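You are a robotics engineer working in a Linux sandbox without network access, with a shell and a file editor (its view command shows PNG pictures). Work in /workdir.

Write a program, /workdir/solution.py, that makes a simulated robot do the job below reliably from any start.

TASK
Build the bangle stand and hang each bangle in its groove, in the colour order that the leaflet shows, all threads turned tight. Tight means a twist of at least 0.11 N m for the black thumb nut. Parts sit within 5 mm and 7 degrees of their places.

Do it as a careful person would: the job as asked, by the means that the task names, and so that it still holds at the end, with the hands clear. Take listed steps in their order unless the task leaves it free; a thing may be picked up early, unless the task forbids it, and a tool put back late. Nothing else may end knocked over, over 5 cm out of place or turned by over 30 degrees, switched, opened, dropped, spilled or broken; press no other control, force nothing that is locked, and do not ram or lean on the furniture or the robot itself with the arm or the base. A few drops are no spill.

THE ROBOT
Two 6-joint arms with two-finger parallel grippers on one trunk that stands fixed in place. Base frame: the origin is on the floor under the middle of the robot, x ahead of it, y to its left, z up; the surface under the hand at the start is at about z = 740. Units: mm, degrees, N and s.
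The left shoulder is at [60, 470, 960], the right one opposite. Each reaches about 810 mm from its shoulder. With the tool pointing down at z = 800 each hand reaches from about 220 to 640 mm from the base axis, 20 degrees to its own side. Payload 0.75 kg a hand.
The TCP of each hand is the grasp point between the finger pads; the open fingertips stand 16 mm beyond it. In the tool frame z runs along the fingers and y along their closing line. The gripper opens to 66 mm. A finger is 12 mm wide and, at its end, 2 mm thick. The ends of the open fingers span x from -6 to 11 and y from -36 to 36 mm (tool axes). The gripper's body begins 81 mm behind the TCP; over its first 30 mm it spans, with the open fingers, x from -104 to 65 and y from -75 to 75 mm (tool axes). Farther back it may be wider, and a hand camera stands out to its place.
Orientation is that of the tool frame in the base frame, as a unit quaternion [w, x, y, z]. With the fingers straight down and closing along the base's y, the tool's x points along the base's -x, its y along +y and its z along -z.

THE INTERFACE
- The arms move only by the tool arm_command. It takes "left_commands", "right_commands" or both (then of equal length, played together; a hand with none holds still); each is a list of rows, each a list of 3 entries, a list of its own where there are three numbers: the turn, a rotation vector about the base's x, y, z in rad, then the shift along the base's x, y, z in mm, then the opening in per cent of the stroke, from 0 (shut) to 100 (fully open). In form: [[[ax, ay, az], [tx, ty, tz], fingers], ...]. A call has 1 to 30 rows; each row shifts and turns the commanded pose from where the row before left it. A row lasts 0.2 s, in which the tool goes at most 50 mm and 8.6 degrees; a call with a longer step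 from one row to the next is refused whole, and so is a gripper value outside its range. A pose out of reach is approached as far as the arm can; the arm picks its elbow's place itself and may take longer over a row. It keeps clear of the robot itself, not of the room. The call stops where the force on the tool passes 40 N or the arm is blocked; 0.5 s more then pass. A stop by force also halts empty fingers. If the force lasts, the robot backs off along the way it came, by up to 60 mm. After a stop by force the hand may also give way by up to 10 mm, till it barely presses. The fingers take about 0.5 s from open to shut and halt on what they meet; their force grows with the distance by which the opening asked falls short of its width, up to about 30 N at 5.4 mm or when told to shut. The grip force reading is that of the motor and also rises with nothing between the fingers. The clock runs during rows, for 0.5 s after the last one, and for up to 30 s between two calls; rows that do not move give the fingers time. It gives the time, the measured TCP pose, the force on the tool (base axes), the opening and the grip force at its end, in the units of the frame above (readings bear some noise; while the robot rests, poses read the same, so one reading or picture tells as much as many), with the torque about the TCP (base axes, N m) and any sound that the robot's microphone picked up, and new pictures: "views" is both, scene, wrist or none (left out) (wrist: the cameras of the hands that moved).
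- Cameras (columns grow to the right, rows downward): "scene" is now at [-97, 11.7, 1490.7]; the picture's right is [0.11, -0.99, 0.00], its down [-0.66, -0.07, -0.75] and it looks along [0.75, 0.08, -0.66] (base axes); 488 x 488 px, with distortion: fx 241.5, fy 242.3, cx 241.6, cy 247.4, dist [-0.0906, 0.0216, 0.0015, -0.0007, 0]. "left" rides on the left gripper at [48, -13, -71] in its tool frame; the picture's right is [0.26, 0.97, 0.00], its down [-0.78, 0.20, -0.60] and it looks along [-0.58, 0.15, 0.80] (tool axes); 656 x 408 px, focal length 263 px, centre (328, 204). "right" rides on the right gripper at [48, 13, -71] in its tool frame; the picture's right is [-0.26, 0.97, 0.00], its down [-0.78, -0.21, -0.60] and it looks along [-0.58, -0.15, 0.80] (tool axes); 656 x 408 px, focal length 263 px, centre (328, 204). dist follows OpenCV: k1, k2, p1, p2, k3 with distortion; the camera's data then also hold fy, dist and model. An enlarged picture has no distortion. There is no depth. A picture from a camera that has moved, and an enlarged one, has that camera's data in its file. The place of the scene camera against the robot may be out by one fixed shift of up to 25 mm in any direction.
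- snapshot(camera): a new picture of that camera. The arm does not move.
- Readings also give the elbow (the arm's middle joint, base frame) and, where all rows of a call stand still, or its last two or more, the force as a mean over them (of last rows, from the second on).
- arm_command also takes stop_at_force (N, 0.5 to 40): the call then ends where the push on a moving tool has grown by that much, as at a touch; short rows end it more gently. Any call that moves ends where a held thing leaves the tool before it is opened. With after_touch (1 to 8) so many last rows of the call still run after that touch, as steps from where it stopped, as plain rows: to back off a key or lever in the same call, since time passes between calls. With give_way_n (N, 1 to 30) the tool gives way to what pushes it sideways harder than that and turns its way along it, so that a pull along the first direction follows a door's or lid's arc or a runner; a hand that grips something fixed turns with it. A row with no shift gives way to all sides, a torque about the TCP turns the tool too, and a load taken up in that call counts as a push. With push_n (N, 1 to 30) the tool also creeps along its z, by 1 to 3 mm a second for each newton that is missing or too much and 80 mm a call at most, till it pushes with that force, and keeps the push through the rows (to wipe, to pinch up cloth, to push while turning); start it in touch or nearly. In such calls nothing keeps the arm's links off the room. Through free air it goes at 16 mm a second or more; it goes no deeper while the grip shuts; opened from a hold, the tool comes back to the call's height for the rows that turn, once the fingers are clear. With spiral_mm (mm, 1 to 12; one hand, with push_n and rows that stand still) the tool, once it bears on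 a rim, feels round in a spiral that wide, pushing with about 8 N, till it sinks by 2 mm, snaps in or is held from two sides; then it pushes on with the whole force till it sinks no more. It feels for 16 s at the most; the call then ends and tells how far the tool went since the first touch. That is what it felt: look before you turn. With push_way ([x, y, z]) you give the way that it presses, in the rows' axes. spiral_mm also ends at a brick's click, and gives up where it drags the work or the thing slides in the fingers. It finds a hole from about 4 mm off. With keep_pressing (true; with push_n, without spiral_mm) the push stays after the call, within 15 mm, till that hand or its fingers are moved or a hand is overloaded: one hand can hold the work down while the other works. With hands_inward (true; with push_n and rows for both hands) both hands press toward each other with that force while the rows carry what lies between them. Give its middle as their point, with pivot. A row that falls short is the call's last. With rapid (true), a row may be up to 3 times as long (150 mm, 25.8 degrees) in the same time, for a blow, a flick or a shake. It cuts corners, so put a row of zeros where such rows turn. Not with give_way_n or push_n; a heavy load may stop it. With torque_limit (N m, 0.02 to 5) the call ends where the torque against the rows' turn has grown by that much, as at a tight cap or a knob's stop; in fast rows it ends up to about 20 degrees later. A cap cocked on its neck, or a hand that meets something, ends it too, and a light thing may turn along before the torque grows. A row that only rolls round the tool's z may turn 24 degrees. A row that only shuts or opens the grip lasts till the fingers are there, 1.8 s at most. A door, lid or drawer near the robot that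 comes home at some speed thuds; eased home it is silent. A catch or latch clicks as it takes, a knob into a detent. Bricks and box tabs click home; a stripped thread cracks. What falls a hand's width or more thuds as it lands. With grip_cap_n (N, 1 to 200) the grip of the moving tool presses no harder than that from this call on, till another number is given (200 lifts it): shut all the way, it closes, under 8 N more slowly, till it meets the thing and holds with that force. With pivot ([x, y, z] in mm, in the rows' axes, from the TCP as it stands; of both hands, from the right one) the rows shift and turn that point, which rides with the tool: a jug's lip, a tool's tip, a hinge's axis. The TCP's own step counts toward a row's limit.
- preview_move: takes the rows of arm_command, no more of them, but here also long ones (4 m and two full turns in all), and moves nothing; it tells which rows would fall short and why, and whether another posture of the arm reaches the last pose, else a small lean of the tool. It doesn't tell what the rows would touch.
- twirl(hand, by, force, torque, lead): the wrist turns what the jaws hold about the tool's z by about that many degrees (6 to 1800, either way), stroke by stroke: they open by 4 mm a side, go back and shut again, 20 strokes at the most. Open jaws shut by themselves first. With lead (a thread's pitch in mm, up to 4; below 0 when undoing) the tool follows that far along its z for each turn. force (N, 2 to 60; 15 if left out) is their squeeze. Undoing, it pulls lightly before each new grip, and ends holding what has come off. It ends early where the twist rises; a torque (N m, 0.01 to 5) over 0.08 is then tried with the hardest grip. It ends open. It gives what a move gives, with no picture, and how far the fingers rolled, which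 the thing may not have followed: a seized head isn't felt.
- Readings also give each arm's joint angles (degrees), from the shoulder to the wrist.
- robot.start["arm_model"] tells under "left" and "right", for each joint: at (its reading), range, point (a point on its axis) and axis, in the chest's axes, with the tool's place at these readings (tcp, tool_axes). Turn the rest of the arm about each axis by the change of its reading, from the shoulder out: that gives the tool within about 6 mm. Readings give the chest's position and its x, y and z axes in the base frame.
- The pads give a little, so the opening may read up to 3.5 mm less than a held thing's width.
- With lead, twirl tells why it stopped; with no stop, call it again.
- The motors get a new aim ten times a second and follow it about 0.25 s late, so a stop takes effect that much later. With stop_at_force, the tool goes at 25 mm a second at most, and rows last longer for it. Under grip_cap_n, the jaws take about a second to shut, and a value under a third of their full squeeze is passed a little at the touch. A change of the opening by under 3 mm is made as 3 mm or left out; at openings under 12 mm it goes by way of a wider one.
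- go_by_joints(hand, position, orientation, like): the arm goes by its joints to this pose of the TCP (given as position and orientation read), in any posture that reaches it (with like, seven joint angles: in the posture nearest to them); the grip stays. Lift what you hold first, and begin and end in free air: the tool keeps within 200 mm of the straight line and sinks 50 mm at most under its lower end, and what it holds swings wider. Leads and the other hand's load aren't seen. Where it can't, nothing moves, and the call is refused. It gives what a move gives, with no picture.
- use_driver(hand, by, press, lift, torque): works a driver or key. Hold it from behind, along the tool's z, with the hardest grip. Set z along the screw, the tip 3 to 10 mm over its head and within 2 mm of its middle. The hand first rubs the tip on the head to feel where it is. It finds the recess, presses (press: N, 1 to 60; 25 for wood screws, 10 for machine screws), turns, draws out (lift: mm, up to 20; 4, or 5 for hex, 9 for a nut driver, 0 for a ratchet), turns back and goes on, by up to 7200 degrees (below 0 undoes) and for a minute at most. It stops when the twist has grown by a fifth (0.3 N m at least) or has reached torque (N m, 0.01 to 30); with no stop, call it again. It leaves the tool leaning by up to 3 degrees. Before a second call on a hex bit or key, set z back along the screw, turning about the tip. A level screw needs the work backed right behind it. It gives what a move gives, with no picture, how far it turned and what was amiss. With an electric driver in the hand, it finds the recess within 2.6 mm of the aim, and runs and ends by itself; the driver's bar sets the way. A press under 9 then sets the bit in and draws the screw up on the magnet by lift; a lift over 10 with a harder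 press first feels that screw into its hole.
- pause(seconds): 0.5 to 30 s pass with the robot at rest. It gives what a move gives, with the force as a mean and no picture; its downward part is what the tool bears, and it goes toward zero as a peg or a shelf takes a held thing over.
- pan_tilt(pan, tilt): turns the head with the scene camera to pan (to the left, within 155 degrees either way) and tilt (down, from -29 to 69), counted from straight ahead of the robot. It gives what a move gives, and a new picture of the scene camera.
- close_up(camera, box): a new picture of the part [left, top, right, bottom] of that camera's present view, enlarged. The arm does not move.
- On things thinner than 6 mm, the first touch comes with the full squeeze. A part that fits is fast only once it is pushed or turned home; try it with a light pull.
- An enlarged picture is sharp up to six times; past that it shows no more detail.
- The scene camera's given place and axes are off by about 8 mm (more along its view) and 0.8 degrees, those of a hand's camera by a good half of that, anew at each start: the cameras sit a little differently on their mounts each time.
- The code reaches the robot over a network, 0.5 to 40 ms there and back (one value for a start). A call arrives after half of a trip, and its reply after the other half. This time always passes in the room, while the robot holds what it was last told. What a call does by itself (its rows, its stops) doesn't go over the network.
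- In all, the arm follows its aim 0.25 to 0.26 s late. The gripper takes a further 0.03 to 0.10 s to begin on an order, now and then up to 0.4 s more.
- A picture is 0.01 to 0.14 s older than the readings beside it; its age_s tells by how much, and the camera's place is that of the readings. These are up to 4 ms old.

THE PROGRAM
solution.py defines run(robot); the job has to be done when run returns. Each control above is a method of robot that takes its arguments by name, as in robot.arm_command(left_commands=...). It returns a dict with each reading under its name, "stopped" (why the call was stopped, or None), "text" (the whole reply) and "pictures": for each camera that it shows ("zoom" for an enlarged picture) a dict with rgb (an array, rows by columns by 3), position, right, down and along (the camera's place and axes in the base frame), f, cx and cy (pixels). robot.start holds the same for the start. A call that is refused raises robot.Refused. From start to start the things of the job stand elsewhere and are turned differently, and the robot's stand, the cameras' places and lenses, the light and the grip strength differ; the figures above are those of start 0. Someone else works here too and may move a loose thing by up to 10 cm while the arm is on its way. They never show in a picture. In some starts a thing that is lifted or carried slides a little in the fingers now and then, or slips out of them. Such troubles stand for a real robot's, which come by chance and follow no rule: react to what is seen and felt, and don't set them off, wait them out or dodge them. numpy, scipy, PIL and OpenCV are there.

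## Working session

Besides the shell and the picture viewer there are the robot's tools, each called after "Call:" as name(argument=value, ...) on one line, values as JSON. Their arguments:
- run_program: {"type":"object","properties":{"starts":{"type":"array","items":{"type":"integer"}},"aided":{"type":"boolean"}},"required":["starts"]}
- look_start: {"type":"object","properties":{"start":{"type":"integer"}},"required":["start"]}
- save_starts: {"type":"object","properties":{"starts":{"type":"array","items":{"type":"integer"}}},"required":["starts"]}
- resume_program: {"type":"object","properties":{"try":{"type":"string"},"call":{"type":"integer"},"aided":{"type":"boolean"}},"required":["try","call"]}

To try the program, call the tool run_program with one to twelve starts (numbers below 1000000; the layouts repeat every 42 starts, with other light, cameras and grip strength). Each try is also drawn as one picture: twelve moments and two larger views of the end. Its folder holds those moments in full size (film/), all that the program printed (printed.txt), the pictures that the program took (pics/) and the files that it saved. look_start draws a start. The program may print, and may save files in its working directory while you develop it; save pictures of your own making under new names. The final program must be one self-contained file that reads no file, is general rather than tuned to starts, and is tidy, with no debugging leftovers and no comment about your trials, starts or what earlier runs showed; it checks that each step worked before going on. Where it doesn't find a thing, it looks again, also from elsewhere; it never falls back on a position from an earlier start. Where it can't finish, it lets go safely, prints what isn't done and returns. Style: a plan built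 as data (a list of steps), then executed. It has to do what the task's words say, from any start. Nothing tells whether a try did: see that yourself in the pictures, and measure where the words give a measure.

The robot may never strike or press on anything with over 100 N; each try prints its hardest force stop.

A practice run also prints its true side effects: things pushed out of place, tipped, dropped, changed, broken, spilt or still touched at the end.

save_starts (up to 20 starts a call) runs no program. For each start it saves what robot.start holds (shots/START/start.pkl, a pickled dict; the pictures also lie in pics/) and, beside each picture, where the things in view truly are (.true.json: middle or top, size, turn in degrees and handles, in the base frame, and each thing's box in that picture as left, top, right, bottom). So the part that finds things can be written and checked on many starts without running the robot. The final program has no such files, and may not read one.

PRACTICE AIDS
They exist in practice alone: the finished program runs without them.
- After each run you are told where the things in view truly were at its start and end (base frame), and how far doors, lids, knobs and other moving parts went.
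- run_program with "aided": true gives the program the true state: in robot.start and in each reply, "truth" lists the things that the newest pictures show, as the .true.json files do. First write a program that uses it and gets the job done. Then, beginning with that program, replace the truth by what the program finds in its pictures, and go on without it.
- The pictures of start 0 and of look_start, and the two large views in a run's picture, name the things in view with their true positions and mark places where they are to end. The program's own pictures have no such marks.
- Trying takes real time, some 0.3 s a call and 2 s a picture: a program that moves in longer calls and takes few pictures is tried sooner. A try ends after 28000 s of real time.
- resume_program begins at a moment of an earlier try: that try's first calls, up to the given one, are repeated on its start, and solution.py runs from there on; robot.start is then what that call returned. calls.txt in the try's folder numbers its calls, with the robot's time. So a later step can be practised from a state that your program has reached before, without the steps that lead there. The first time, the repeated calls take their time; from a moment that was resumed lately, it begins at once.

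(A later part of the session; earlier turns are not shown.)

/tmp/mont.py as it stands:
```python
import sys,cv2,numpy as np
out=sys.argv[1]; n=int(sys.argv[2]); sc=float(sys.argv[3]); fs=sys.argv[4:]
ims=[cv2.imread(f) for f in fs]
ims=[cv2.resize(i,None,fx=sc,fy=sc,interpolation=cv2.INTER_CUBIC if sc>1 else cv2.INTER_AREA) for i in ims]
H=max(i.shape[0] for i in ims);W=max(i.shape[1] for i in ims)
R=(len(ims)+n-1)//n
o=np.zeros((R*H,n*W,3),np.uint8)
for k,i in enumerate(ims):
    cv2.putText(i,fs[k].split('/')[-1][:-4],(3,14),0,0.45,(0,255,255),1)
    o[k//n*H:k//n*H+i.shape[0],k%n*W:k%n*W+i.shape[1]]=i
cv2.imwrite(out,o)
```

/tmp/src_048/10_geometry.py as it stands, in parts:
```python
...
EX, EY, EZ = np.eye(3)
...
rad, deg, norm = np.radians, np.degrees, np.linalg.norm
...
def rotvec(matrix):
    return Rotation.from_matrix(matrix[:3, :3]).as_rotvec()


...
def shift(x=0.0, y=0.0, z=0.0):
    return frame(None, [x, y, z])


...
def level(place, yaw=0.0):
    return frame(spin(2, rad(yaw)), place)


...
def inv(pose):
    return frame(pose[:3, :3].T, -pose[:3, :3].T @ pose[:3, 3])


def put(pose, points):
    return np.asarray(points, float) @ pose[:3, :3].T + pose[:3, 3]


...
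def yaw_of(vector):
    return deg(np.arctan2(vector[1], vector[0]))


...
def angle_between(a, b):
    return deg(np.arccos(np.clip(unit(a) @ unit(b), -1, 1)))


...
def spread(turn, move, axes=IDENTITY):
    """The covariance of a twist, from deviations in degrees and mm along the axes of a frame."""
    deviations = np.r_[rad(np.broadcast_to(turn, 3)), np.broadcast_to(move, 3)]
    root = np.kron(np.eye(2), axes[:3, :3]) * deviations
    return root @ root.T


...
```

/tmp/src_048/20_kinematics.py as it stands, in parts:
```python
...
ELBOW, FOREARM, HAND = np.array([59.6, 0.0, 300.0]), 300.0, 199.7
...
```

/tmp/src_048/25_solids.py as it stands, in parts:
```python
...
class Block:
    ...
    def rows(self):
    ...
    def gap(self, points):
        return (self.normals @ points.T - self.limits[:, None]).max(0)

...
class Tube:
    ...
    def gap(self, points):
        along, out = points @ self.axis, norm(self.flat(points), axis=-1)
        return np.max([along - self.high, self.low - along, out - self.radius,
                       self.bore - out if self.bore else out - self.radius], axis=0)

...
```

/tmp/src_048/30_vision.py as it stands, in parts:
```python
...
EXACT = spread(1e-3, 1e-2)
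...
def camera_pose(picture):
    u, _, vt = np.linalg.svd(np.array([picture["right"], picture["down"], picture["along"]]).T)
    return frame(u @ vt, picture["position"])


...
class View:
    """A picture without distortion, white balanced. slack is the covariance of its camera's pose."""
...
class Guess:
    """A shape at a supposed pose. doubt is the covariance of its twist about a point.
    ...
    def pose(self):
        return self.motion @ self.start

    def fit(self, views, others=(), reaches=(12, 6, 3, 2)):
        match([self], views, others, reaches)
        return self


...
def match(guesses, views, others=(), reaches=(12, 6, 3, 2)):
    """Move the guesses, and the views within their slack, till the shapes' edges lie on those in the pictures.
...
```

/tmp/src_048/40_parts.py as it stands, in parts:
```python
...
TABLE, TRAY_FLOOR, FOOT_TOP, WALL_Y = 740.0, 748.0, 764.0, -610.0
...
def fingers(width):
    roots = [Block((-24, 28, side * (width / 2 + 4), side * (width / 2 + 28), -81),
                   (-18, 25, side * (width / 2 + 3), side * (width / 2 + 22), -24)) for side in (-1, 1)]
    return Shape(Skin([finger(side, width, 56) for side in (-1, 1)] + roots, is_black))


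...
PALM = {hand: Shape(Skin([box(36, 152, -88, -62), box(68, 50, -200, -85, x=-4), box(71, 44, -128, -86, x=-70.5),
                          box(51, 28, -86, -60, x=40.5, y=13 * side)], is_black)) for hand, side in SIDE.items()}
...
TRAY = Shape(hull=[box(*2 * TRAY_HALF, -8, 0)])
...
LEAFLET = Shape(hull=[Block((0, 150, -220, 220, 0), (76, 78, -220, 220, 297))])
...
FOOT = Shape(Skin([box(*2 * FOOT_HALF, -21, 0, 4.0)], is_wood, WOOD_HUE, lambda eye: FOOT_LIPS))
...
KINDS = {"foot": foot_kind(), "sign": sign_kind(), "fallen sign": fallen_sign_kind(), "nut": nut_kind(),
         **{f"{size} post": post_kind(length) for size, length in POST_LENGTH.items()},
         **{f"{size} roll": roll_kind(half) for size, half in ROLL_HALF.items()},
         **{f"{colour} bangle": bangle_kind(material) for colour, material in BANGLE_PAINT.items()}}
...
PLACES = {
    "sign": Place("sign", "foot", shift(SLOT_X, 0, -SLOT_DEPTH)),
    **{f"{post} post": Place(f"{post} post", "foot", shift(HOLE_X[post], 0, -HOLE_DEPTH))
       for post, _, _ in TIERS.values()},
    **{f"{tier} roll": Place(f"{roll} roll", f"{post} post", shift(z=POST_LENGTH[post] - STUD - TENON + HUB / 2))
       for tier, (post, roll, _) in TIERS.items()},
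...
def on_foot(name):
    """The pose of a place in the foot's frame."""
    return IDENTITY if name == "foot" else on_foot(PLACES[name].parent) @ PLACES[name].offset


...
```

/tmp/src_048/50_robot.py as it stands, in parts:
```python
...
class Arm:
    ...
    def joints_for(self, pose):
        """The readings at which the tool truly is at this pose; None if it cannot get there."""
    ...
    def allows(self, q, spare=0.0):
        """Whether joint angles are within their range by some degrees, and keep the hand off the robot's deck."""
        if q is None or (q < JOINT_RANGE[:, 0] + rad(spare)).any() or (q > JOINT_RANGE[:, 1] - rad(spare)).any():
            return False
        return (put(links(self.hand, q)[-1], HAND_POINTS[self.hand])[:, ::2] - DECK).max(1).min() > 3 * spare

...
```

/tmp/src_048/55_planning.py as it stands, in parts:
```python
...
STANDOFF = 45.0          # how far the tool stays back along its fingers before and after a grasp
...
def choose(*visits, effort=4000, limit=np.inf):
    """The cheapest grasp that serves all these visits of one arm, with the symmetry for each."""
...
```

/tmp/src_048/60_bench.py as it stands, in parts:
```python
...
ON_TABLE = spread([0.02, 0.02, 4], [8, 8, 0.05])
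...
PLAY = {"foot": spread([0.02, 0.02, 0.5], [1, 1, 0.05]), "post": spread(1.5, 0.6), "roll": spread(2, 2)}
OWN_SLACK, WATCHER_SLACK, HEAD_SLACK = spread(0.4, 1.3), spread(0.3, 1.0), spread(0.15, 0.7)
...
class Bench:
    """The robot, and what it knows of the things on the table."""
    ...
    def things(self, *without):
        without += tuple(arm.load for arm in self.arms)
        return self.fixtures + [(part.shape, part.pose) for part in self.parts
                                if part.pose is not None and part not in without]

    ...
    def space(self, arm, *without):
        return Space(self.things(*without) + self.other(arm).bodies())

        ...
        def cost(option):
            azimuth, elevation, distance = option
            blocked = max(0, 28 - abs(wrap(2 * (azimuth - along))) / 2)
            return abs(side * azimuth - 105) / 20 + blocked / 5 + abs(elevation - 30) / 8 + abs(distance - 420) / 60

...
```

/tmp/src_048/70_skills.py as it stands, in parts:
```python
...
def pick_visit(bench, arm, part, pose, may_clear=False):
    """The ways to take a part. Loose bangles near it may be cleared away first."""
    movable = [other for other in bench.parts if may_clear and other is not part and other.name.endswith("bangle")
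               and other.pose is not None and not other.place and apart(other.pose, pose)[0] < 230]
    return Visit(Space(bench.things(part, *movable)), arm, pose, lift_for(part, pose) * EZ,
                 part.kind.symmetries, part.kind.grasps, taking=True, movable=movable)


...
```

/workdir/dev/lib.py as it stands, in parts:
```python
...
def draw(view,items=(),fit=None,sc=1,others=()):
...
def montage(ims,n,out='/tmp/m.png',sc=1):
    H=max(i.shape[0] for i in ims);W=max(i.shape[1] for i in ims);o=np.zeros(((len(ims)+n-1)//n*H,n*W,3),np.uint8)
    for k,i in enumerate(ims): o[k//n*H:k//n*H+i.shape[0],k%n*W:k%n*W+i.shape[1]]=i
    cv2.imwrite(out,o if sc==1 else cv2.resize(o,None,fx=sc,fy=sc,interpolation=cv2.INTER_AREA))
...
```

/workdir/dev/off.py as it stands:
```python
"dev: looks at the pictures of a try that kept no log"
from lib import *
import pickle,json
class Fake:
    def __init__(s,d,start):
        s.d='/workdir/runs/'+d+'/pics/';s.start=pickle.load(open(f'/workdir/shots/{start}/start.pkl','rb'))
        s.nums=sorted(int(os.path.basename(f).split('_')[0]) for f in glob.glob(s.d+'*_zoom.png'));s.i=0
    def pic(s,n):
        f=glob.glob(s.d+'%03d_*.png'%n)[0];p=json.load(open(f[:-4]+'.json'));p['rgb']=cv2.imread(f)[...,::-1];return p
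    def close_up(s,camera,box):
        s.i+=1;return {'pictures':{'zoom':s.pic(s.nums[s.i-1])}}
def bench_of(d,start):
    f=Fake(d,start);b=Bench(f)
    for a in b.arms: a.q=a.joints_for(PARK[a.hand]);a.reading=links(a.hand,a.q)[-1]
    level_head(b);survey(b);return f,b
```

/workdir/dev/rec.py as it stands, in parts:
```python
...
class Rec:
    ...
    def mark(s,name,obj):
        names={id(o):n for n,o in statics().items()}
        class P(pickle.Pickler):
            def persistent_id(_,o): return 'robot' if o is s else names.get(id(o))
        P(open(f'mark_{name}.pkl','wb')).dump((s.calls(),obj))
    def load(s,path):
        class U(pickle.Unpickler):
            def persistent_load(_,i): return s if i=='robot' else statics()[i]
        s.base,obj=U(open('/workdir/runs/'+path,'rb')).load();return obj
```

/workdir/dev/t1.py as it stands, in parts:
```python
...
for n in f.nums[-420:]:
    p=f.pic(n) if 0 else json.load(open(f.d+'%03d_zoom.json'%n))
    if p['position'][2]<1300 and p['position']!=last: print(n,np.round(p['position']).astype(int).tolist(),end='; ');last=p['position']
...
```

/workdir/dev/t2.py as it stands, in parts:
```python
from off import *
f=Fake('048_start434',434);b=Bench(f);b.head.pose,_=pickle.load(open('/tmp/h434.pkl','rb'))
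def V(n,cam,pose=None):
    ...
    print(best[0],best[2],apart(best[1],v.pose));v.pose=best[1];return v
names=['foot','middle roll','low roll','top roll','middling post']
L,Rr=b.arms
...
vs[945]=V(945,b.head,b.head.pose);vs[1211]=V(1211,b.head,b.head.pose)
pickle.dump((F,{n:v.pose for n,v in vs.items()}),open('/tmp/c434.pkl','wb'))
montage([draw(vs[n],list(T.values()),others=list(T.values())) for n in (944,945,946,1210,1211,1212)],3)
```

View /tmp/m.png

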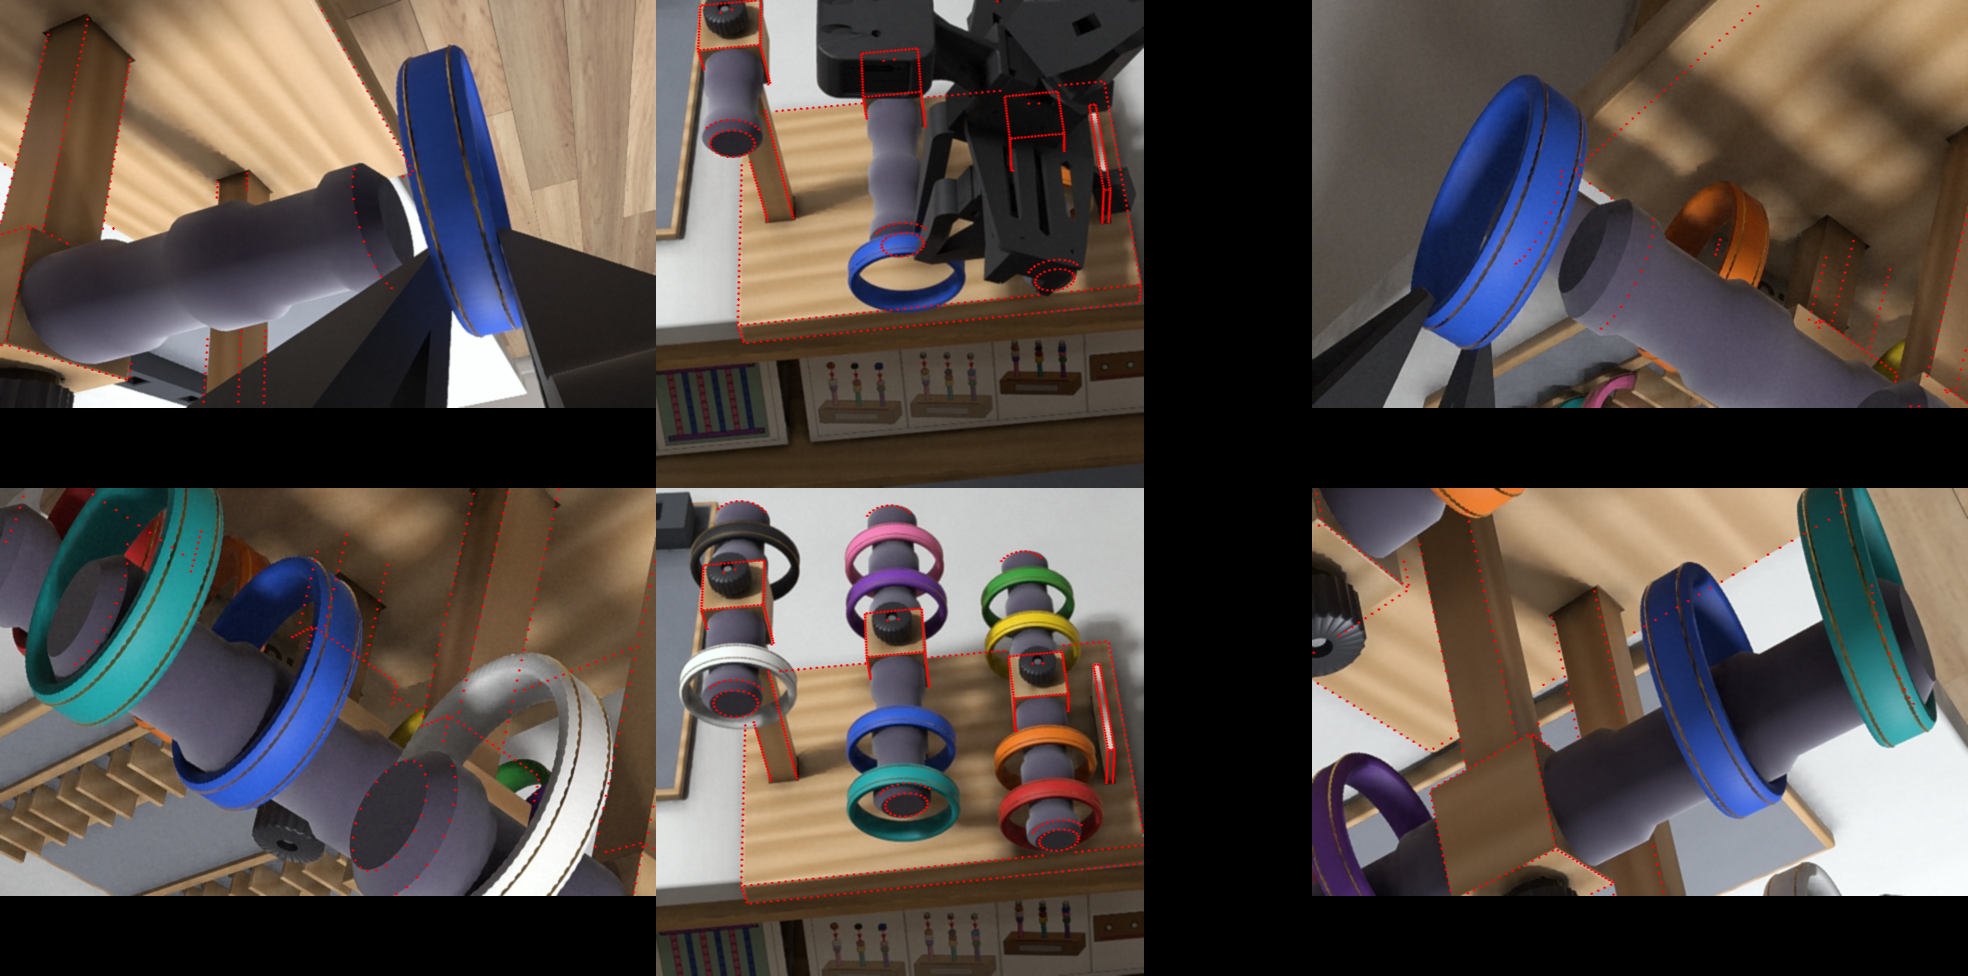

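```bash
cd /workdir; cat > dev/t3.py <<'EOF'
from off import *
f=Fake('048_start434',434);b=Bench(f);b.head.pose,_=pickle.load(open('/tmp/h434.pkl','rb'))
F,P=pickle.load(open('/tmp/c434.pkl','rb'));L,Rr=b.arms
def V(n,cam,pose,slack):
    p=f.pic(n);v=View(p,pose,cam.white);v.slack=slack;return v
T={n:(KINDS[p.part].shape,F@on_foot(n)) for n,p in PLACES.items() if p.part!='nut' and 'bangle' not in n};T['foot']=(FOOT,F)
# left camera: fit all the wood at once
v=V(946,L,camera_pose(f.pic(946)),spread(4,10))
for tag,views in (('own',[V(944,Rr,P[944],OWN_SLACK)]),('head',[V(945,b.head,b.head.pose,HEAD_SLACK)]),('left',[V(946,L,P[946],WATCHER_SLACK)]),
                  ('own+head',[V(944,Rr,P[944],OWN_SLACK),V(945,b.head,b.head.pose,HEAD_SLACK)]),
                  ('all',[V(944,Rr,P[944],OWN_SLACK),V(945,b.head,b.head.pose,HEAD_SLACK),V(946,L,P[946],WATCHER_SLACK)]),
                  ('rev',[V(1210,L,P[946],OWN_SLACK),V(1211,b.head,b.head.pose,HEAD_SLACK),V(1212,Rr,P[1212],WATCHER_SLACK)])):
    for dy in (0,2,4,8,16):
        sh,p=T['middle roll'];g=Guess(sh,p@shift(y=dy),PLAY['roll']);d=match([g],views,[T[n] for n in T if n!='middle roll'],(16,16,8,4,2))
        r=inv(p)@g.pose;print(tag,dy,r[:3,3].round(1),deg(rotvec(r)).round(1),round(g.share,2),g.count,[round(norm(put(m,g.about)-g.about),1) for m in d])
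EOF
time /tmp/py t3.py; cd runs/048_start434/pics;  python /tmp/mont.py /tmp/m.png 3 0.8 944_zoom.png 945_zoom.png 946_zoom.png 949_zoom.png 950_zoom.png 951_zoom.png 954_zoom.png 955_zoom.png 956_zoom.png
```

```text
own 0 [-0.   0.2 -0. ] [ 0.2 -0.2  0.2] 0.78 122 [np.float64(0.1)]
own 2 [-0.   0.8 -0. ] [ 0.2 -0.2  0.2] 0.8 123 [np.float64(0.5)]
own 4 [-0.   1.4  0. ] [ 0.2 -0.2  0.2] 0.79 123 [np.float64(1.1)]
own 8 [-0.   2.6  0. ] [ 0.3 -0.2  0.3] 0.79 123 [np.float64(2.3)]
own 16 [ 0.5 18.1 -0.3] [-0.8 -0.2 -0. ] 0.17 33 [np.float64(0.9)]
head 0 [ 0.2 -0.4 -0. ] [-0.3  0.1 -1.1] 0.23 52 [np.float64(0.1)]
head 2 [0.1 0.8 0.5] [ 0.2  0.  -1.1] 0.22 50 [np.float64(0.2)]
head 4 [ 0.2  4.3 -0.4] [-0.6 -0.4 -1.1] 0.19 42 [np.float64(0.1)]
head 8 [ 0.2  8.9 -0.7] [-1.2 -0.4 -1.3] 0.16 28 [np.float64(0.1)]
head 16 [ 0.2 16.6 -0.5] [-0.8 -0.1 -0.5] 0.07 16 [np.float64(0.1)]
left 0 [-0.2 -0.4 -0.1] [-0.5 -0.1  0.6] 0.41 36 [np.float64(0.1)]
left 2 [-1.   4.6 -0.6] [ 0.1 -0.2 -0.3] 0.78 73 [np.float64(0.7)]
left 4 [-0.8  5.3 -0.4] [ 0.4 -0.1 -0.9] 0.79 74 [np.float64(0.4)]
left 8 [-1.   7.7 -0.7] [-0.4  0.   0.3] 0.55 45 [np.float64(0.3)]
left 16 [-0.3 15.7 -0.1] [-0.2 -0.1 -0.4] 0.28 31 [np.float64(0.1)]
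own+head 0 [ 0.2 -0.2  0.2] [-0.4 -0.4 -0.9] 0.44 170 [np.float64(0.6), np.float64(0.2)]
own+head 2 [0.2 0.1 0.4] [-0.3 -0.4 -0.9] 0.43 165 [np.float64(0.6), np.float64(0.3)]
own+head 4 [0.1 0.5 0.6] [-0.2 -0.4 -0.9] 0.43 164 [np.float64(0.8), np.float64(0.4)]
own+head 8 [ 0.2  3.  -0.3] [-0.5 -0.5 -0.9] 0.44 154 [np.float64(3.1), np.float64(0.4)]
own+head 16 [ 0.6 17.5 -0.5] [-0.3 -0.6  0.3] 0.11 47 [np.float64(0.9), np.float64(0.1)]
all 0 [0.2 0.1 0.3] [-0.1 -0.4 -0.8] 0.43 205 [np.float64(0.5), np.float64(0.2), np.float64(0.3)]
all 2 [0.2 0.3 0.4] [-0.1 -0.4 -0.8] 0.43 204 [np.float64(0.6), np.float64(0.3), np.float64(0.1)]
all 4 [ 0.1  3.6 -0.2] [-0.1 -0.4 -0.4] 0.48 229 [np.float64(3.4), np.float64(0.5), np.float64(1.7)]
all 8 [0.  5.9 0.3] [ 0.   0.2 -0.8] 0.38 161 [np.float64(1.2), np.float64(0.3), np.float64(0.1)]
all 16 [ 0.2 15.5  0.1] [-0.4 -0.  -0.1] 0.16 72 [np.float64(0.3), np.float64(0.1), np.float64(0.1)]
rev 0 [ 0.1  0.1 -0.1] [-0.3 -0.1 -1. ] 0.54 295 [np.float64(0.7), np.float64(0.1), np.float64(0.3)]
rev 2 [0.1 0.3 0.1] [-0.2 -0.1 -1. ] 0.54 294 [np.float64(0.5), np.float64(0.2), np.float64(0.5)]
rev 4 [-0.5  1.2  0.8] [-0.2 -0.2 -1. ] 0.55 288 [np.float64(0.6), np.float64(0.7), np.float64(1.6)]
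rev 8 [-0.7  2.5  1.2] [-0.1 -0.3 -0.9] 0.61 321 [np.float64(3.2), np.float64(1.3), np.float64(2.1)]
rev 16 [ 0.2 15.3 -0. ] [-0.7 -0.4  0.5] 0.15 78 [np.float64(0.4), np.float64(0.2), np.float64(0.2)]
real	0m4.544s
user	0m4.435s
sys	0m0.092s
```

View /tmp/m.png

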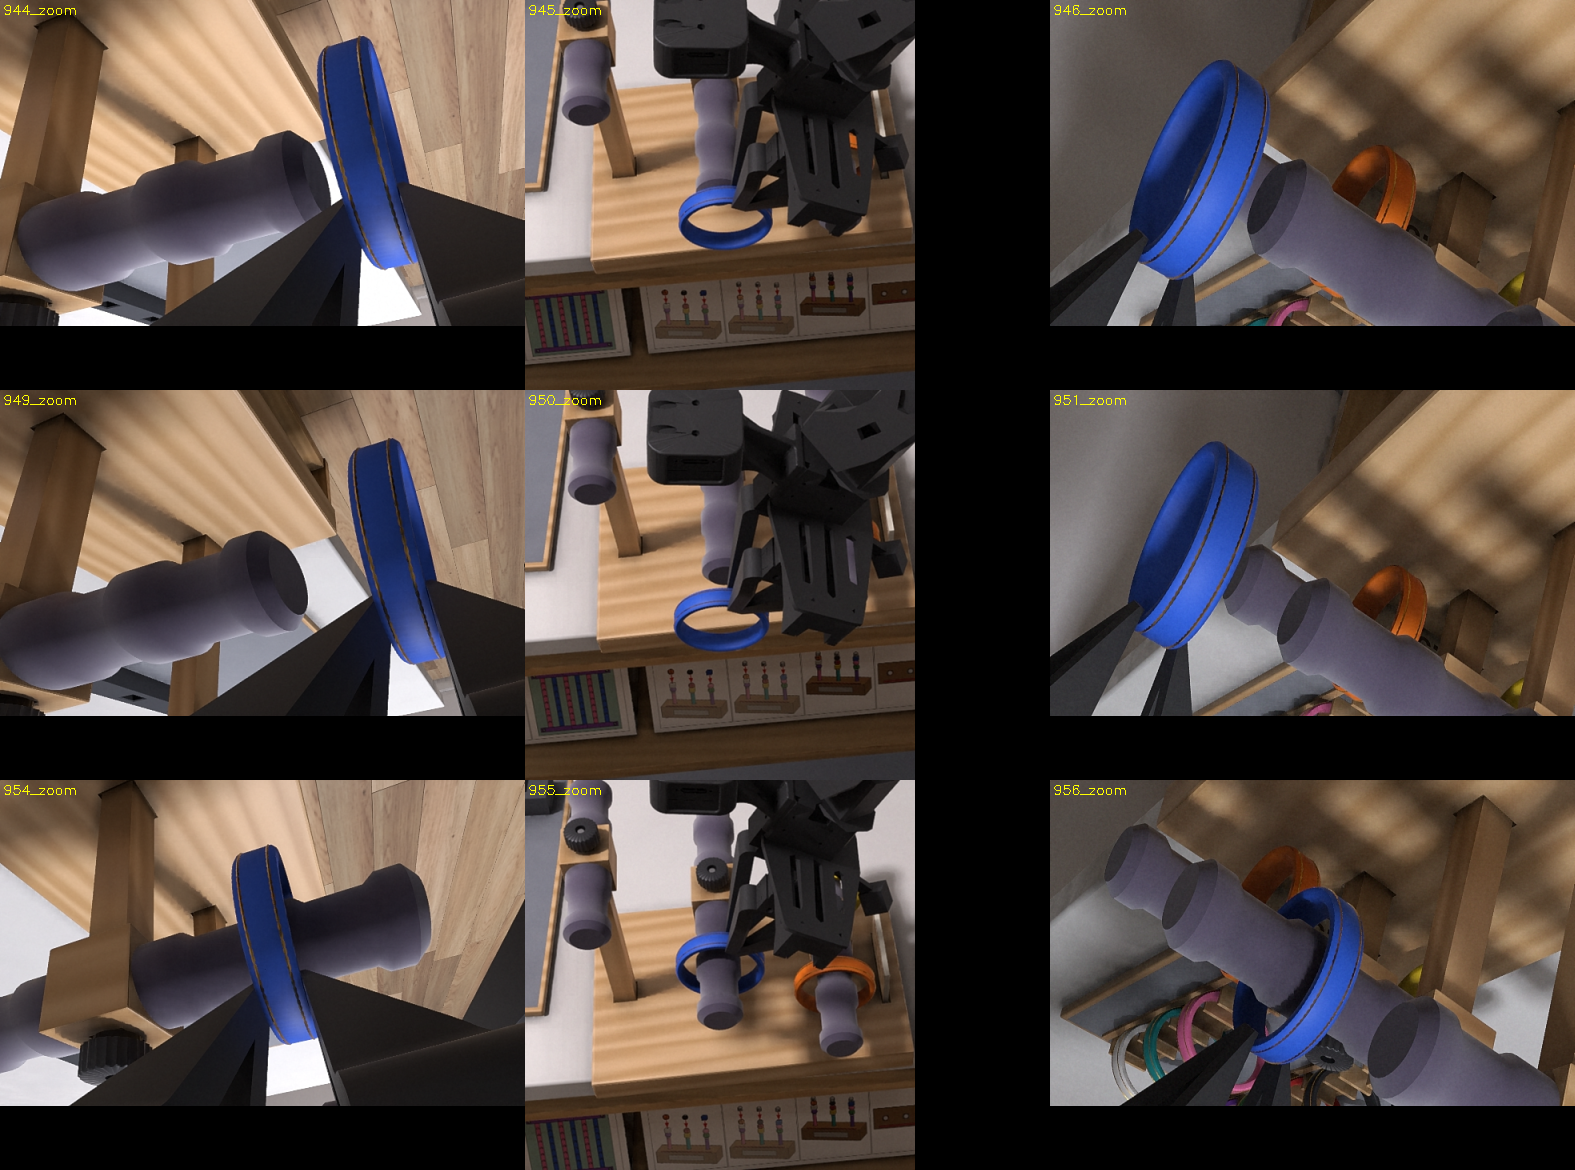

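```bash
cd /workdir; cat > dev/t4.py <<'EOF'
from off import *
f=Fake('048_start434',434);b=Bench(f);b.head.pose,_=pickle.load(open('/tmp/h434.pkl','rb'))
F,P=pickle.load(open('/tmp/c434.pkl','rb'));L,Rr=b.arms
def V(n,cam,pose,slack=EXACT):
    p=f.pic(n);v=View(p,pose,cam.white);v.slack=slack;return v
T={n:(KINDS[p.part].shape,F@on_foot(n)) for n,p in PLACES.items() if p.part!='nut' and 'bangle' not in n};T['foot']=(FOOT,F)
others=[T[n] for n in T if n!='foot'];ims=[]
print([n for n in f.nums if 936<n<958])
for n in [n for n in f.nums if 936<n<950 and f.pic(n)['position'][2]>1300 and n!=945]+[1202]:
    v=V(n,b.head,b.head.pose)
    for x,reach in product((0,-14),(6,14)):
        g=Guess(FOOT,F,ON_TABLE,nudge=shift(x=x)).fit([v],others,(reach,5,2));print(n,x,reach,(g.pose-F)[:2,3].round(1),round(g.share,2),g.count)
    ims.append(draw(v,[(FOOT,g.pose)],others=others))
montage(ims,4)
views=[V(1210,L,P[946],OWN_SLACK),V(1211,b.head,b.head.pose,HEAD_SLACK),V(1212,Rr,P[1212],WATCHER_SLACK)]
for dy in (0,5,10,16):
    g=Guess(KINDS['blue bangle'].shape,F@on_foot('blue bangle'),spread(3,3),nudge=shift(x=-dy));r=Guess(*T['middle roll'],PLAY['roll'])
    d=match([g,r],views,[T[n] for n in T if n!='middle roll'],(16,16,8,4,2));print(dy,(g.pose-g.start)[:3,3].round(1),round(g.share,2),g.count,(r.pose-r.start)[:3,3].round(1),round(r.share,2))
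EOF
time /tmp/py t4.py
```

```text
[941, 943, 944, 945, 946, 948, 949, 950, 951, 954, 955, 956]
941 0 6 [-0.   0.1] 0.73 172
941 0 14 [-0.   0.1] 0.73 173
941 -14 6 [-13.5  -0.2] 0.45 98
941 -14 14 [-13.5  -0.2] 0.46 99
943 0 6 [0. 0.] 0.57 135
943 0 14 [0. 0.] 0.57 135
943 -14 6 [-13.5  -0.3] 0.39 86
943 -14 14 [-13.5  -0.3] 0.39 86
948 0 6 [0.2 0. ] 0.5 118
948 0 14 [0.2 0. ] 0.5 117
948 -14 6 [-13.9  -0.3] 0.49 98
948 -14 14 [-15.9  -0.4] 0.63 112
1202 0 6 [ 0. -0.] 0.69 162
1202 0 14 [ 0. -0.] 0.68 161
1202 -14 6 [-13.5  -0.3] 0.45 100
1202 -14 14 [-13.5  -0.3] 0.44 98
0 [-4.   0.3  0.5] 0.25 95 [-0.4 -0.4  0.4] 0.56
5 [-4.7  0.6  0.4] 0.25 98 [ 0.1  0.1 -0.2] 0.53
10 [-11.2   0.9  -0.7] 0.34 124 [ 0.5 -0.  -0. ] 0.55
16 [-15.6   0.9   0.9] 0.51 196 [ 0.5  0.  -0.4] 0.57
real	0m2.296s
user	0m2.223s
sys	0m0.060s
```

View /tmp/m.png

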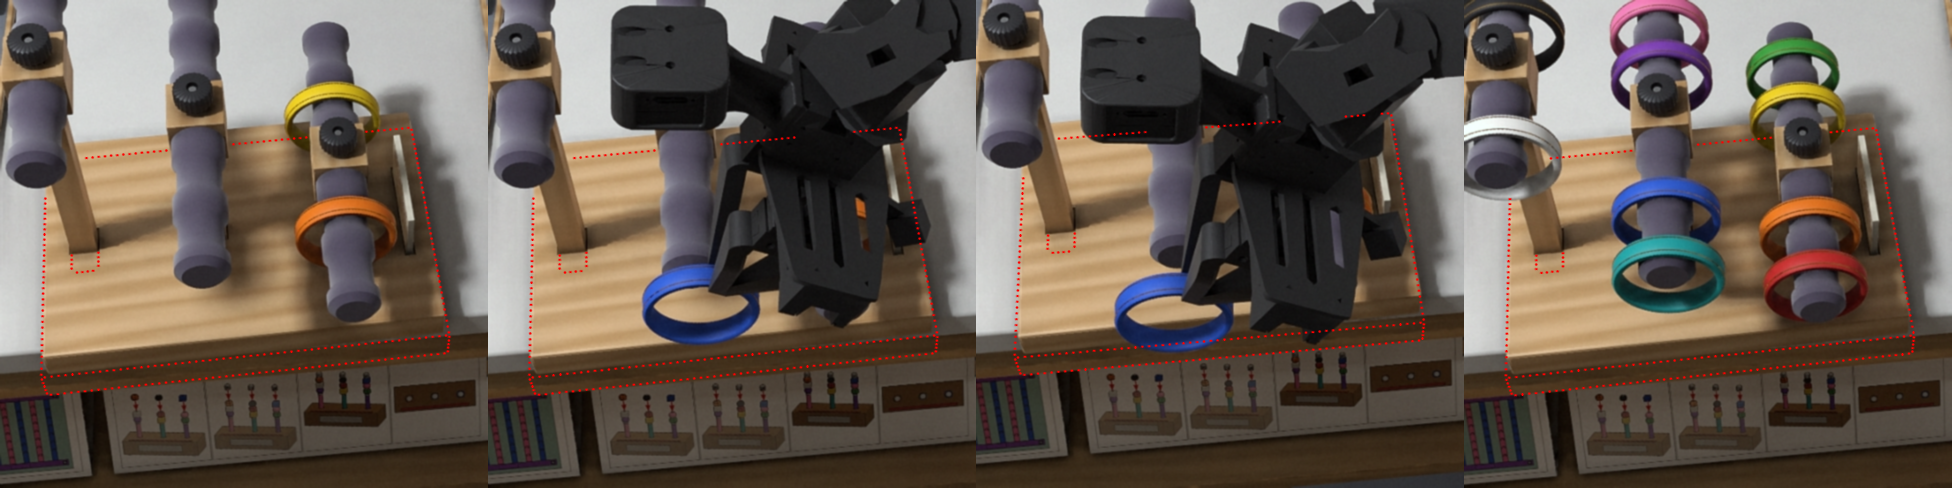

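```bash
cd /workdir; cat > dev/t5.py <<'EOF'
from off import *
f,b=bench_of('048_start451',451)
print(f.i,b.foot.pose[:3,3],b.edge[:3,3],[(p.name,None if p.pose is None else (p.pose[:3,3].round(),p.pose[2,:3].round(1))) for p in b.parts if p.name=='nut'])
print([(p[:3,3].round(),round(yaw_of(p[:3,0]))) for s,p in b.fixtures])
pickle.dump(([ (p.name,p.pose) for p in b.parts],b.head.pose),open('/tmp/h451.pkl','wb'))
ims=[]
for n in f.nums[:f.i]+f.nums[-1:]:
    p=f.pic(n);v=View(p,b.head.pose,b.head.white);im=draw(v,[(q.shape,q.pose) for q in b.parts if q.name=='nut' and q.pose is not None]);cv2.putText(im,str(n),(5,20),0,.7,(0,255,255),2);ims.append(im)
montage(ims[8:],5,sc=.75)
last=None
for n in f.nums[130:]:
    p=json.load(open(f.d+'%03d_zoom.json'%n))
    if 560<n<900 and p['position']!=last: print(n,np.round(p['position']).astype(int).tolist() if p['position'][2]<1300 else 'H',end='; ');last=p['position']
EOF
time /tmp/py t5.py | cut -c1-3500
```

```text
20 [530.24  85.55 764.  ] [314.25   0.   740.  ] [('nut', (array([ 665., -112.,  750.]), array([ 0., -0.,  1.]))), ('nut', (array([461., -84., 748.]), array([-0., -0.,  1.]))), ('nut', (array([ 599., -247.,  757.]), array([-0.,  1.,  0.])))]
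[(array([540., 386., 748.]), -4), (array([540., 386., 748.]), -4), (array([ 520., -218.,  748.]), 0), (array([ 520., -218.,  748.]), 0), (array([ 520., -218.,  748.]), 0), (array([ 762., -178.,  740.]), -13)]
573 H; 574 [482, 110, 1028]; 575 H; 576 [440, -275, 1053]; 590 H; 591 [483, 110, 1025]; 592 H; 593 [440, -275, 1053]; 614 H; 615 [484, 109, 1036]; 616 H; 617 [440, -275, 1054]; 621 H; 622 [377, 434, 1055]; 624 [544, -345, 826]; 631 H; 634 [411, 18, 959]; 635 H; 636 [376, 434, 1055]; 638 [412, 20, 942]; 639 H; 640 [376, 434, 1055]; 653 [411, 18, 932]; 654 H; 655 [376, 434, 1055]; 658 [395, -4, 965]; 659 H; 660 [376, 434, 1055]; 662 H; 663 [440, -275, 1047]; 665 H; 666 [494, 50, 1019]; 667 H; 668 [440, -276, 1048]; 683 H; 684 [493, 48, 980]; 685 H; 686 [439, -277, 1050]; 695 H; 696 [495, 49, 979]; 697 H; 698 [439, -277, 1051]; 712 H; 713 [495, 50, 993]; 714 H; 715 [439, -277, 1051]; 718 H; 744 [377, 433, 1054]; 746 [503, -86, 857]; 753 H; 756 [260, 12, 883]; 757 H; 758 [376, 433, 1053]; 761 [329, -31, 883]; 762 H; 763 [376, 434, 1052]; 769 [317, -52, 913]; 770 H; 771 [376, 434, 1052]; 774 [415, -303, 931]; 779 H; 782 [464, -126, 887]; 783 H; 784 [376, 434, 1052]; 787 [394, -80, 884]; 788 H; 789 [376, 434, 1052]; 795 [379, -96, 917]; 796 H; 797 [376, 434, 1052]; 799 [466, -138, 912]; 805 H; 808 [295, 70, 904]; 809 H; 810 [377, 435, 1051]; 813 [365, 23, 901]; 814 H; 815 [377, 435, 1051]; 823 [345, -7, 926]; 824 H; 825 [377, 435, 1051]; 827 [401, -388, 926]; 833 H; 836 [498, -71, 907]; 837 H; 838 [377, 435, 1051]; 841 [430, -22, 906]; 842 H; 843 [377, 435, 1051]; 851 [411, -51, 928]; 852 H; 853 [377, 435, 1051]; 855 [417, -261, 930]; 860 H; 863 [369, 112, 940]; 864 H; 865 [377, 435, 1051]; 869 [409, 84, 932]; 870 H; 871 [377, 435, 1051]; 880 [388, 53, 956]; 881 H; 882 [377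, 435, 1051]; 884 [465, -177, 912]; 895 H; 898 [509, 13, 941]; 899 H; 
real	0m19.229s
user	0m18.680s
sys	0m0.256s
```

View /tmp/m.png

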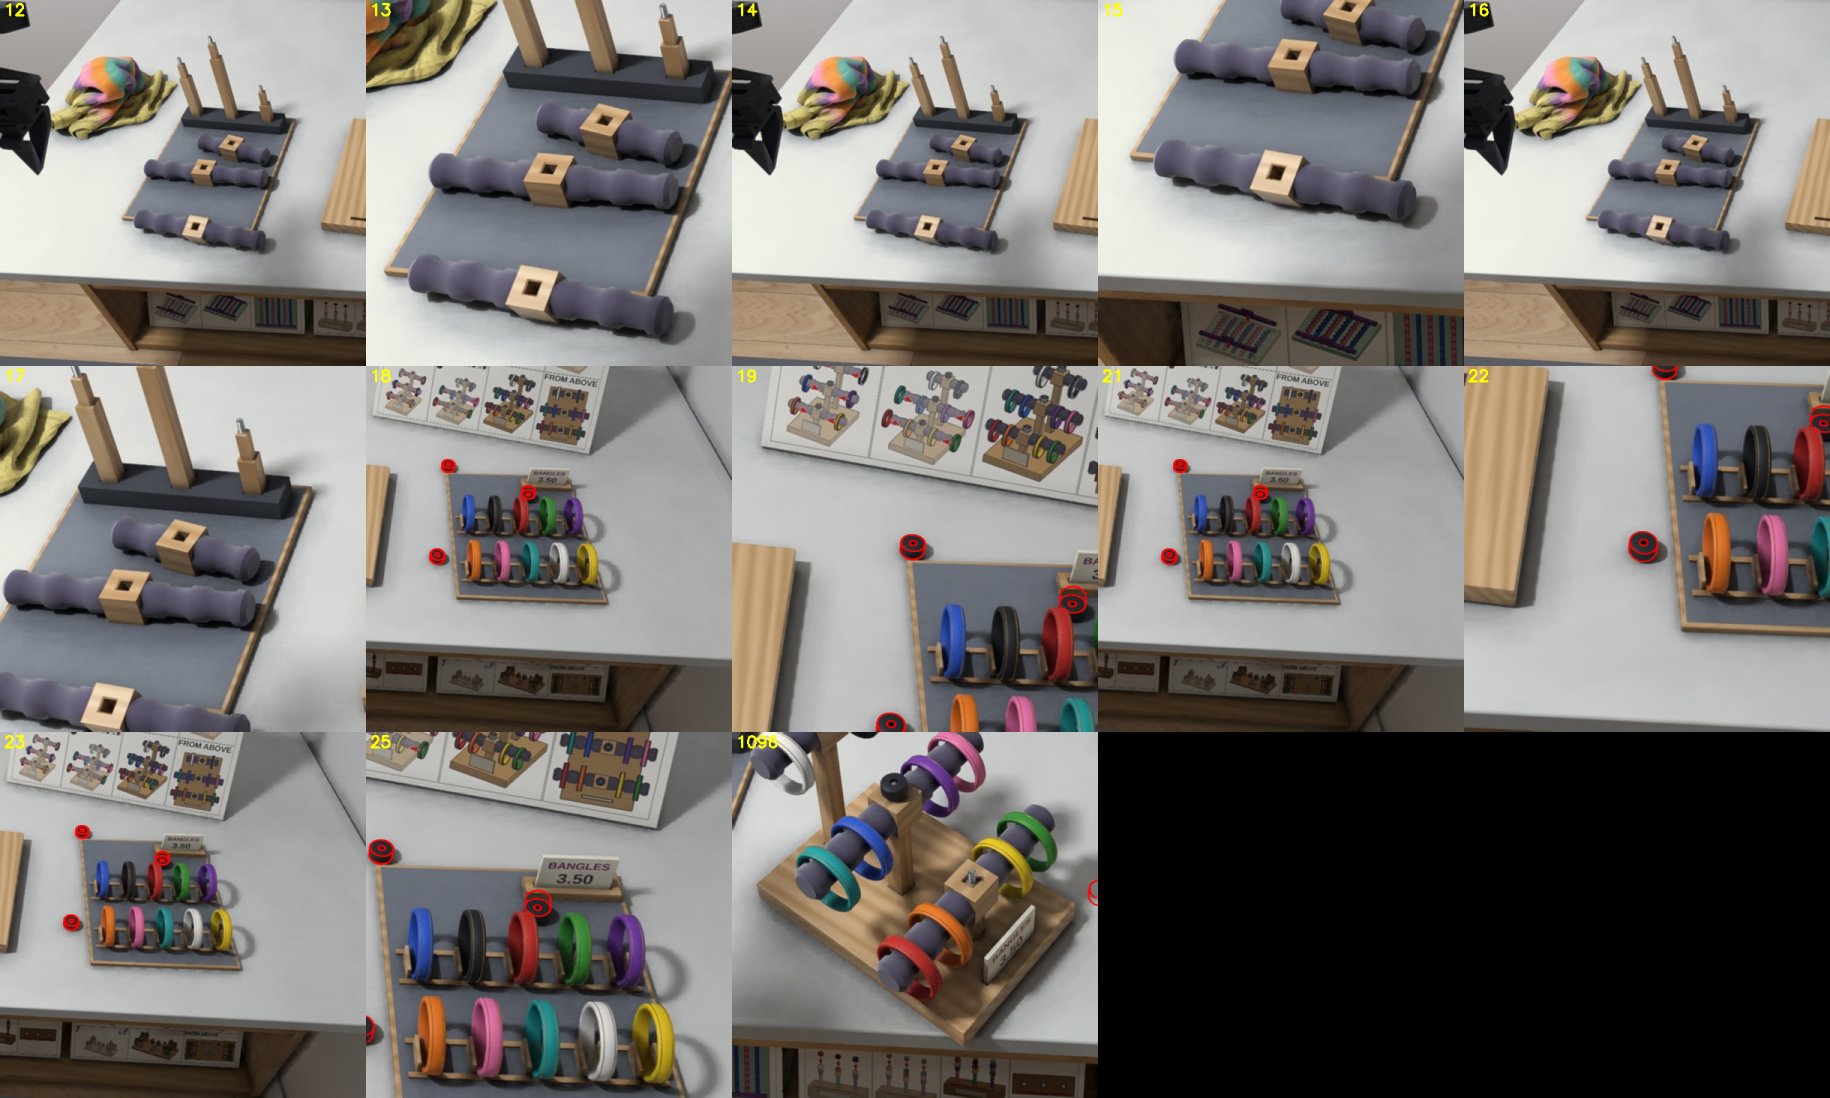

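```bash
cd /workdir; cat src/20_kinematics.py; cat > dev/t6.py <<'EOF'
from off import *
from rec import Rec
f,b=bench_of('048_start451',451)
for a in b.arms: a.error[6:9]+=[-18,13,0]
b.foot.pose=level([440,85,FOOT_TOP],55)
for n,pl in PLACES.items():
    if 'bangle' in n or n=='low nut': continue
    c=[p for p in b.parts if p.name==pl.part and not p.place and not (p.name=='nut' and p.pose[0,3]>650)][0];c.pose=b.foot.pose@on_foot(n);c.place=n
r=Rec.__new__(Rec);r.base=0;r.log=[0]
b.head.robot=None
for a in b.arms: a.robot=None
r.mark('451',b);os.system('mkdir -p /workdir/runs/off; mv mark_451.pkl /workdir/runs/off/')
ims=[]
for n in [719,720,721,722]+f.nums[-12:-4]:
    p=f.pic(n);v=View(p,b.head.pose,b.head.white);im=draw(v,[t for t in b.things() if t[0] in(LEAFLET,TRAY)]);cv2.putText(im,str(n),(5,20),0,.7,(0,255,255),2);ims.append(im)
montage(ims[:2]+ims[4:6],4)
EOF
time /tmp/py t6.py; cat > dev/t7.py <<'EOF'
from off import *
from rec import Rec
r=Rec.__new__(Rec);b=r.load('off/mark_451.pkl')
nut=next(p for p in b.parts if p.name=='nut' and not p.place);print(nut.pose[:3,3],HAND)
for a in b.arms:
    v=pick_visit(b,a,nut,nut.pose,True);print(a.hand,norm(nut.pose[:3,3]-a.shoulder),(v.cost<np.inf).sum(),choose(v).cost)
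    v=pick_visit(b,a,nut,nut.pose,True);rows=[]
    for g,s in np.argwhere(v.cost<np.inf):
        t=v.tools[g,s];tools=[t,shift(*v.way)@t,t@shift(z=-STANDOFF)];q=[a.joints_for(x) for x in tools]
        rows.append((round(angle_between(t[:3,2],-EZ)),round(yaw_of(t[:3,2])),round(v.cost[g,s],1),round(min(v.space.gap(PALM[a.hand],x) for x in tools),1),round(min(v.space.gap(fingers(v.grasps[g].opening),x) for x in tools),1),all(a.allows(x,4) for x in q),round(t[2,0],1),v.grasps[g].cost))
    rows.sort(key=lambda r:-min(r[3]/3,r[4])-5*r[5]);print(len(rows));[print(*r) for r in rows[:12]]
EOF
time /tmp/py t7.py
```

```text
# -------------------------------------------------------------- kinematics

SIDE = {"left": -1.0, "right": 1.0}
SHOULDER = {"left": np.array([60.0, 470.0, 960.0]), "right": np.array([60.0, -470.0, 960.0])}
ELBOW, FOREARM, HAND = np.array([59.6, 0.0, 300.0]), 300.0, 199.7
JOINT_RANGE = rad([[-173, 173], [-100, 68], [19, 165], [-173, 173], [8, 122], [-173, 173]])
LINK_MASSES = [(1, 0.8, [20, 0, 210]), (2, 0.32, [0, 0, 105]), (3, 0.41, [0, 0, 50]),
               (4, 0.12, [0, 0, 45]), (5, 0.75, [-8, 0, 0])]

# Errors of an arm: joint zeros, base shift, base tilt, link lengths, sag per N m, camera mount.
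ERROR_SD = np.r_[rad([1.5, 1.5, 2, 3, 2, 3]), [15, 15, 8], rad([0.8, 0.8]), [4, 4, 2],
                 rad([0.05, 0.15, 0.3, 0.4, 0.2]), rad([0.4, 0.4, 0.4]), [3, 3, 5]]
NO_ERROR = np.zeros(len(ERROR_SD))


def links(hand, q, error=NO_ERROR):
    """The frames of the six joints and of the tool."""
    side = SIDE[hand]
    steps = [(2, side, [0, 0, 0]), (1, 1, [0, 0, 0]), (1, 1, ELBOW + error[11] * EZ),
             (2, side, [0, 0, 200 + error[12]]), (1, 1, [0, 0, 100]), (2, side, [0, 0, 104.7 + error[13]])]
    pose = frame(spin(0, error[9]) @ spin(1, error[10]), SHOULDER[hand] + error[6:9])
    out = []
    for angle, (axis, sign, offset) in zip(q, steps):
        pose = pose @ frame(spin(axis, sign * angle), offset)
        out.append(pose)
    return out + [pose @ shift(z=95)]


def joint_axes(hand, frames):
    side = SIDE[hand]
    axes = [f[:3, i] * s for f, i, s in zip(frames, [2, 1, 1, 2, 1, 2], [side, 1, 1, side, 1, side])]
    return np.array(axes), np.array([f[:3, 3] for f in frames[:6]])


def gravity_torque(hand, q):
    frames = links(hand, q)
    axes, points = joint_axes(hand, frames)
    torque = np.zeros(6)
    for link, mass, centre in LINK_MASSES:
        arms = put(frames[link], centre) - points[:link + 1]
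        torque[:link + 1] += (axes[:link + 1] * np.cross(arms, -9.81e-3 * mass * EZ)).sum(1)
    return torque


def true_links(hand, q, error):
    return links(hand, q + error[:6] + np.r_[0, error[14:19]] * gravity_torque(hand, q), error)


def solve_joints(hand, pose):
    """Joint angles, elbow up, for a tool pose as the motors read it; None if it is too far."""
    side, upper = SIDE[hand], norm(ELBOW)
    wrist = pose[:3, 3] - HAND * pose[:3, 2] - SHOULDER[hand]
    cosine = (wrist @ wrist - upper ** 2 - FOREARM ** 2) / (2 * upper * FOREARM)
    if abs(cosine) >= 1:
        return None
    bend, kink = np.arccos(cosine), np.arctan2(ELBOW[0], ELBOW[2])
    waist = np.arctan2(wrist[1], wrist[0])
    shoulder = (np.arctan2(norm(wrist[:2]), wrist[2]) - kink
                - np.arctan2(FOREARM * np.sin(bend), upper + FOREARM * cosine))
    rest = (spin(2, waist) @ spin(1, shoulder + bend + kink)).T @ pose[:3, :3]
    return np.array([side * waist, shoulder, bend + kink, side * np.arctan2(rest[1, 2], rest[0, 2]),
                     np.arccos(np.clip(rest[2, 2], -1, 1)), side * np.arctan2(rest[2, 1], -rest[2, 0])])
[ 664.66 -112.47  750.19] 199.7
left 886.7472402739288 0 inf
0
right 741.9096741169891 1341 19.127159873821654
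1341
45 31 6.0 11.4 5.5 True -0.7 4
45 23 6.0 8.2 6.4 True -0.7 4
35 15 8.0 21.7 8.3 False -0.6 4
49 39 5.9 5.5 4.1 True -0.8 4
35 23 7.7 19.1 7.2 False -0.6 4
35 31 7.6 19.5 6.0 False -0.6 4
49 39 3.4 2.5 1.5 True -0.8 1.5
35 15 5.6 20.0 5.8 False -0.6 1.5
50 15 6.0 1.6 6.6 True -0.8 4
40 15 6.9 16.4 7.8 False -0.6 4
40 31 6.6 16.1 5.8 False -0.6 4
40 -1 8.6 15.9 8.6 False -0.6 4Traceback (most recent call last):
  File "/workdir/dev/t6.py", line 15, in <module>
    p=f.pic(n);v=View(p,b.head.pose,b.head.white);im=draw(v,[t for t in b.things() if t[0] in(LEAFLET,TRAY)]);cv2.putText(im,str(n),(5,20),0,.7,(0,255,255),2);ims.append(im)
  File "/workdir/dev/off.py", line 9, in pic
    f=glob.glob(s.d+'%03d_*.png'%n)[0];p=json.load(open(f[:-4]+'.json'));p['rgb']=cv2.imread(f)[...,::-1];return p
      ~~~~~~~~~~~~~~~~~~~~~~~~~~~~~^^^
IndexError: list index out of range

real	0m18.341s
user	0m18.080s
sys	0m0.261s

real	0m7.331s
user	0m7.284s
sys	0m0.044s
```

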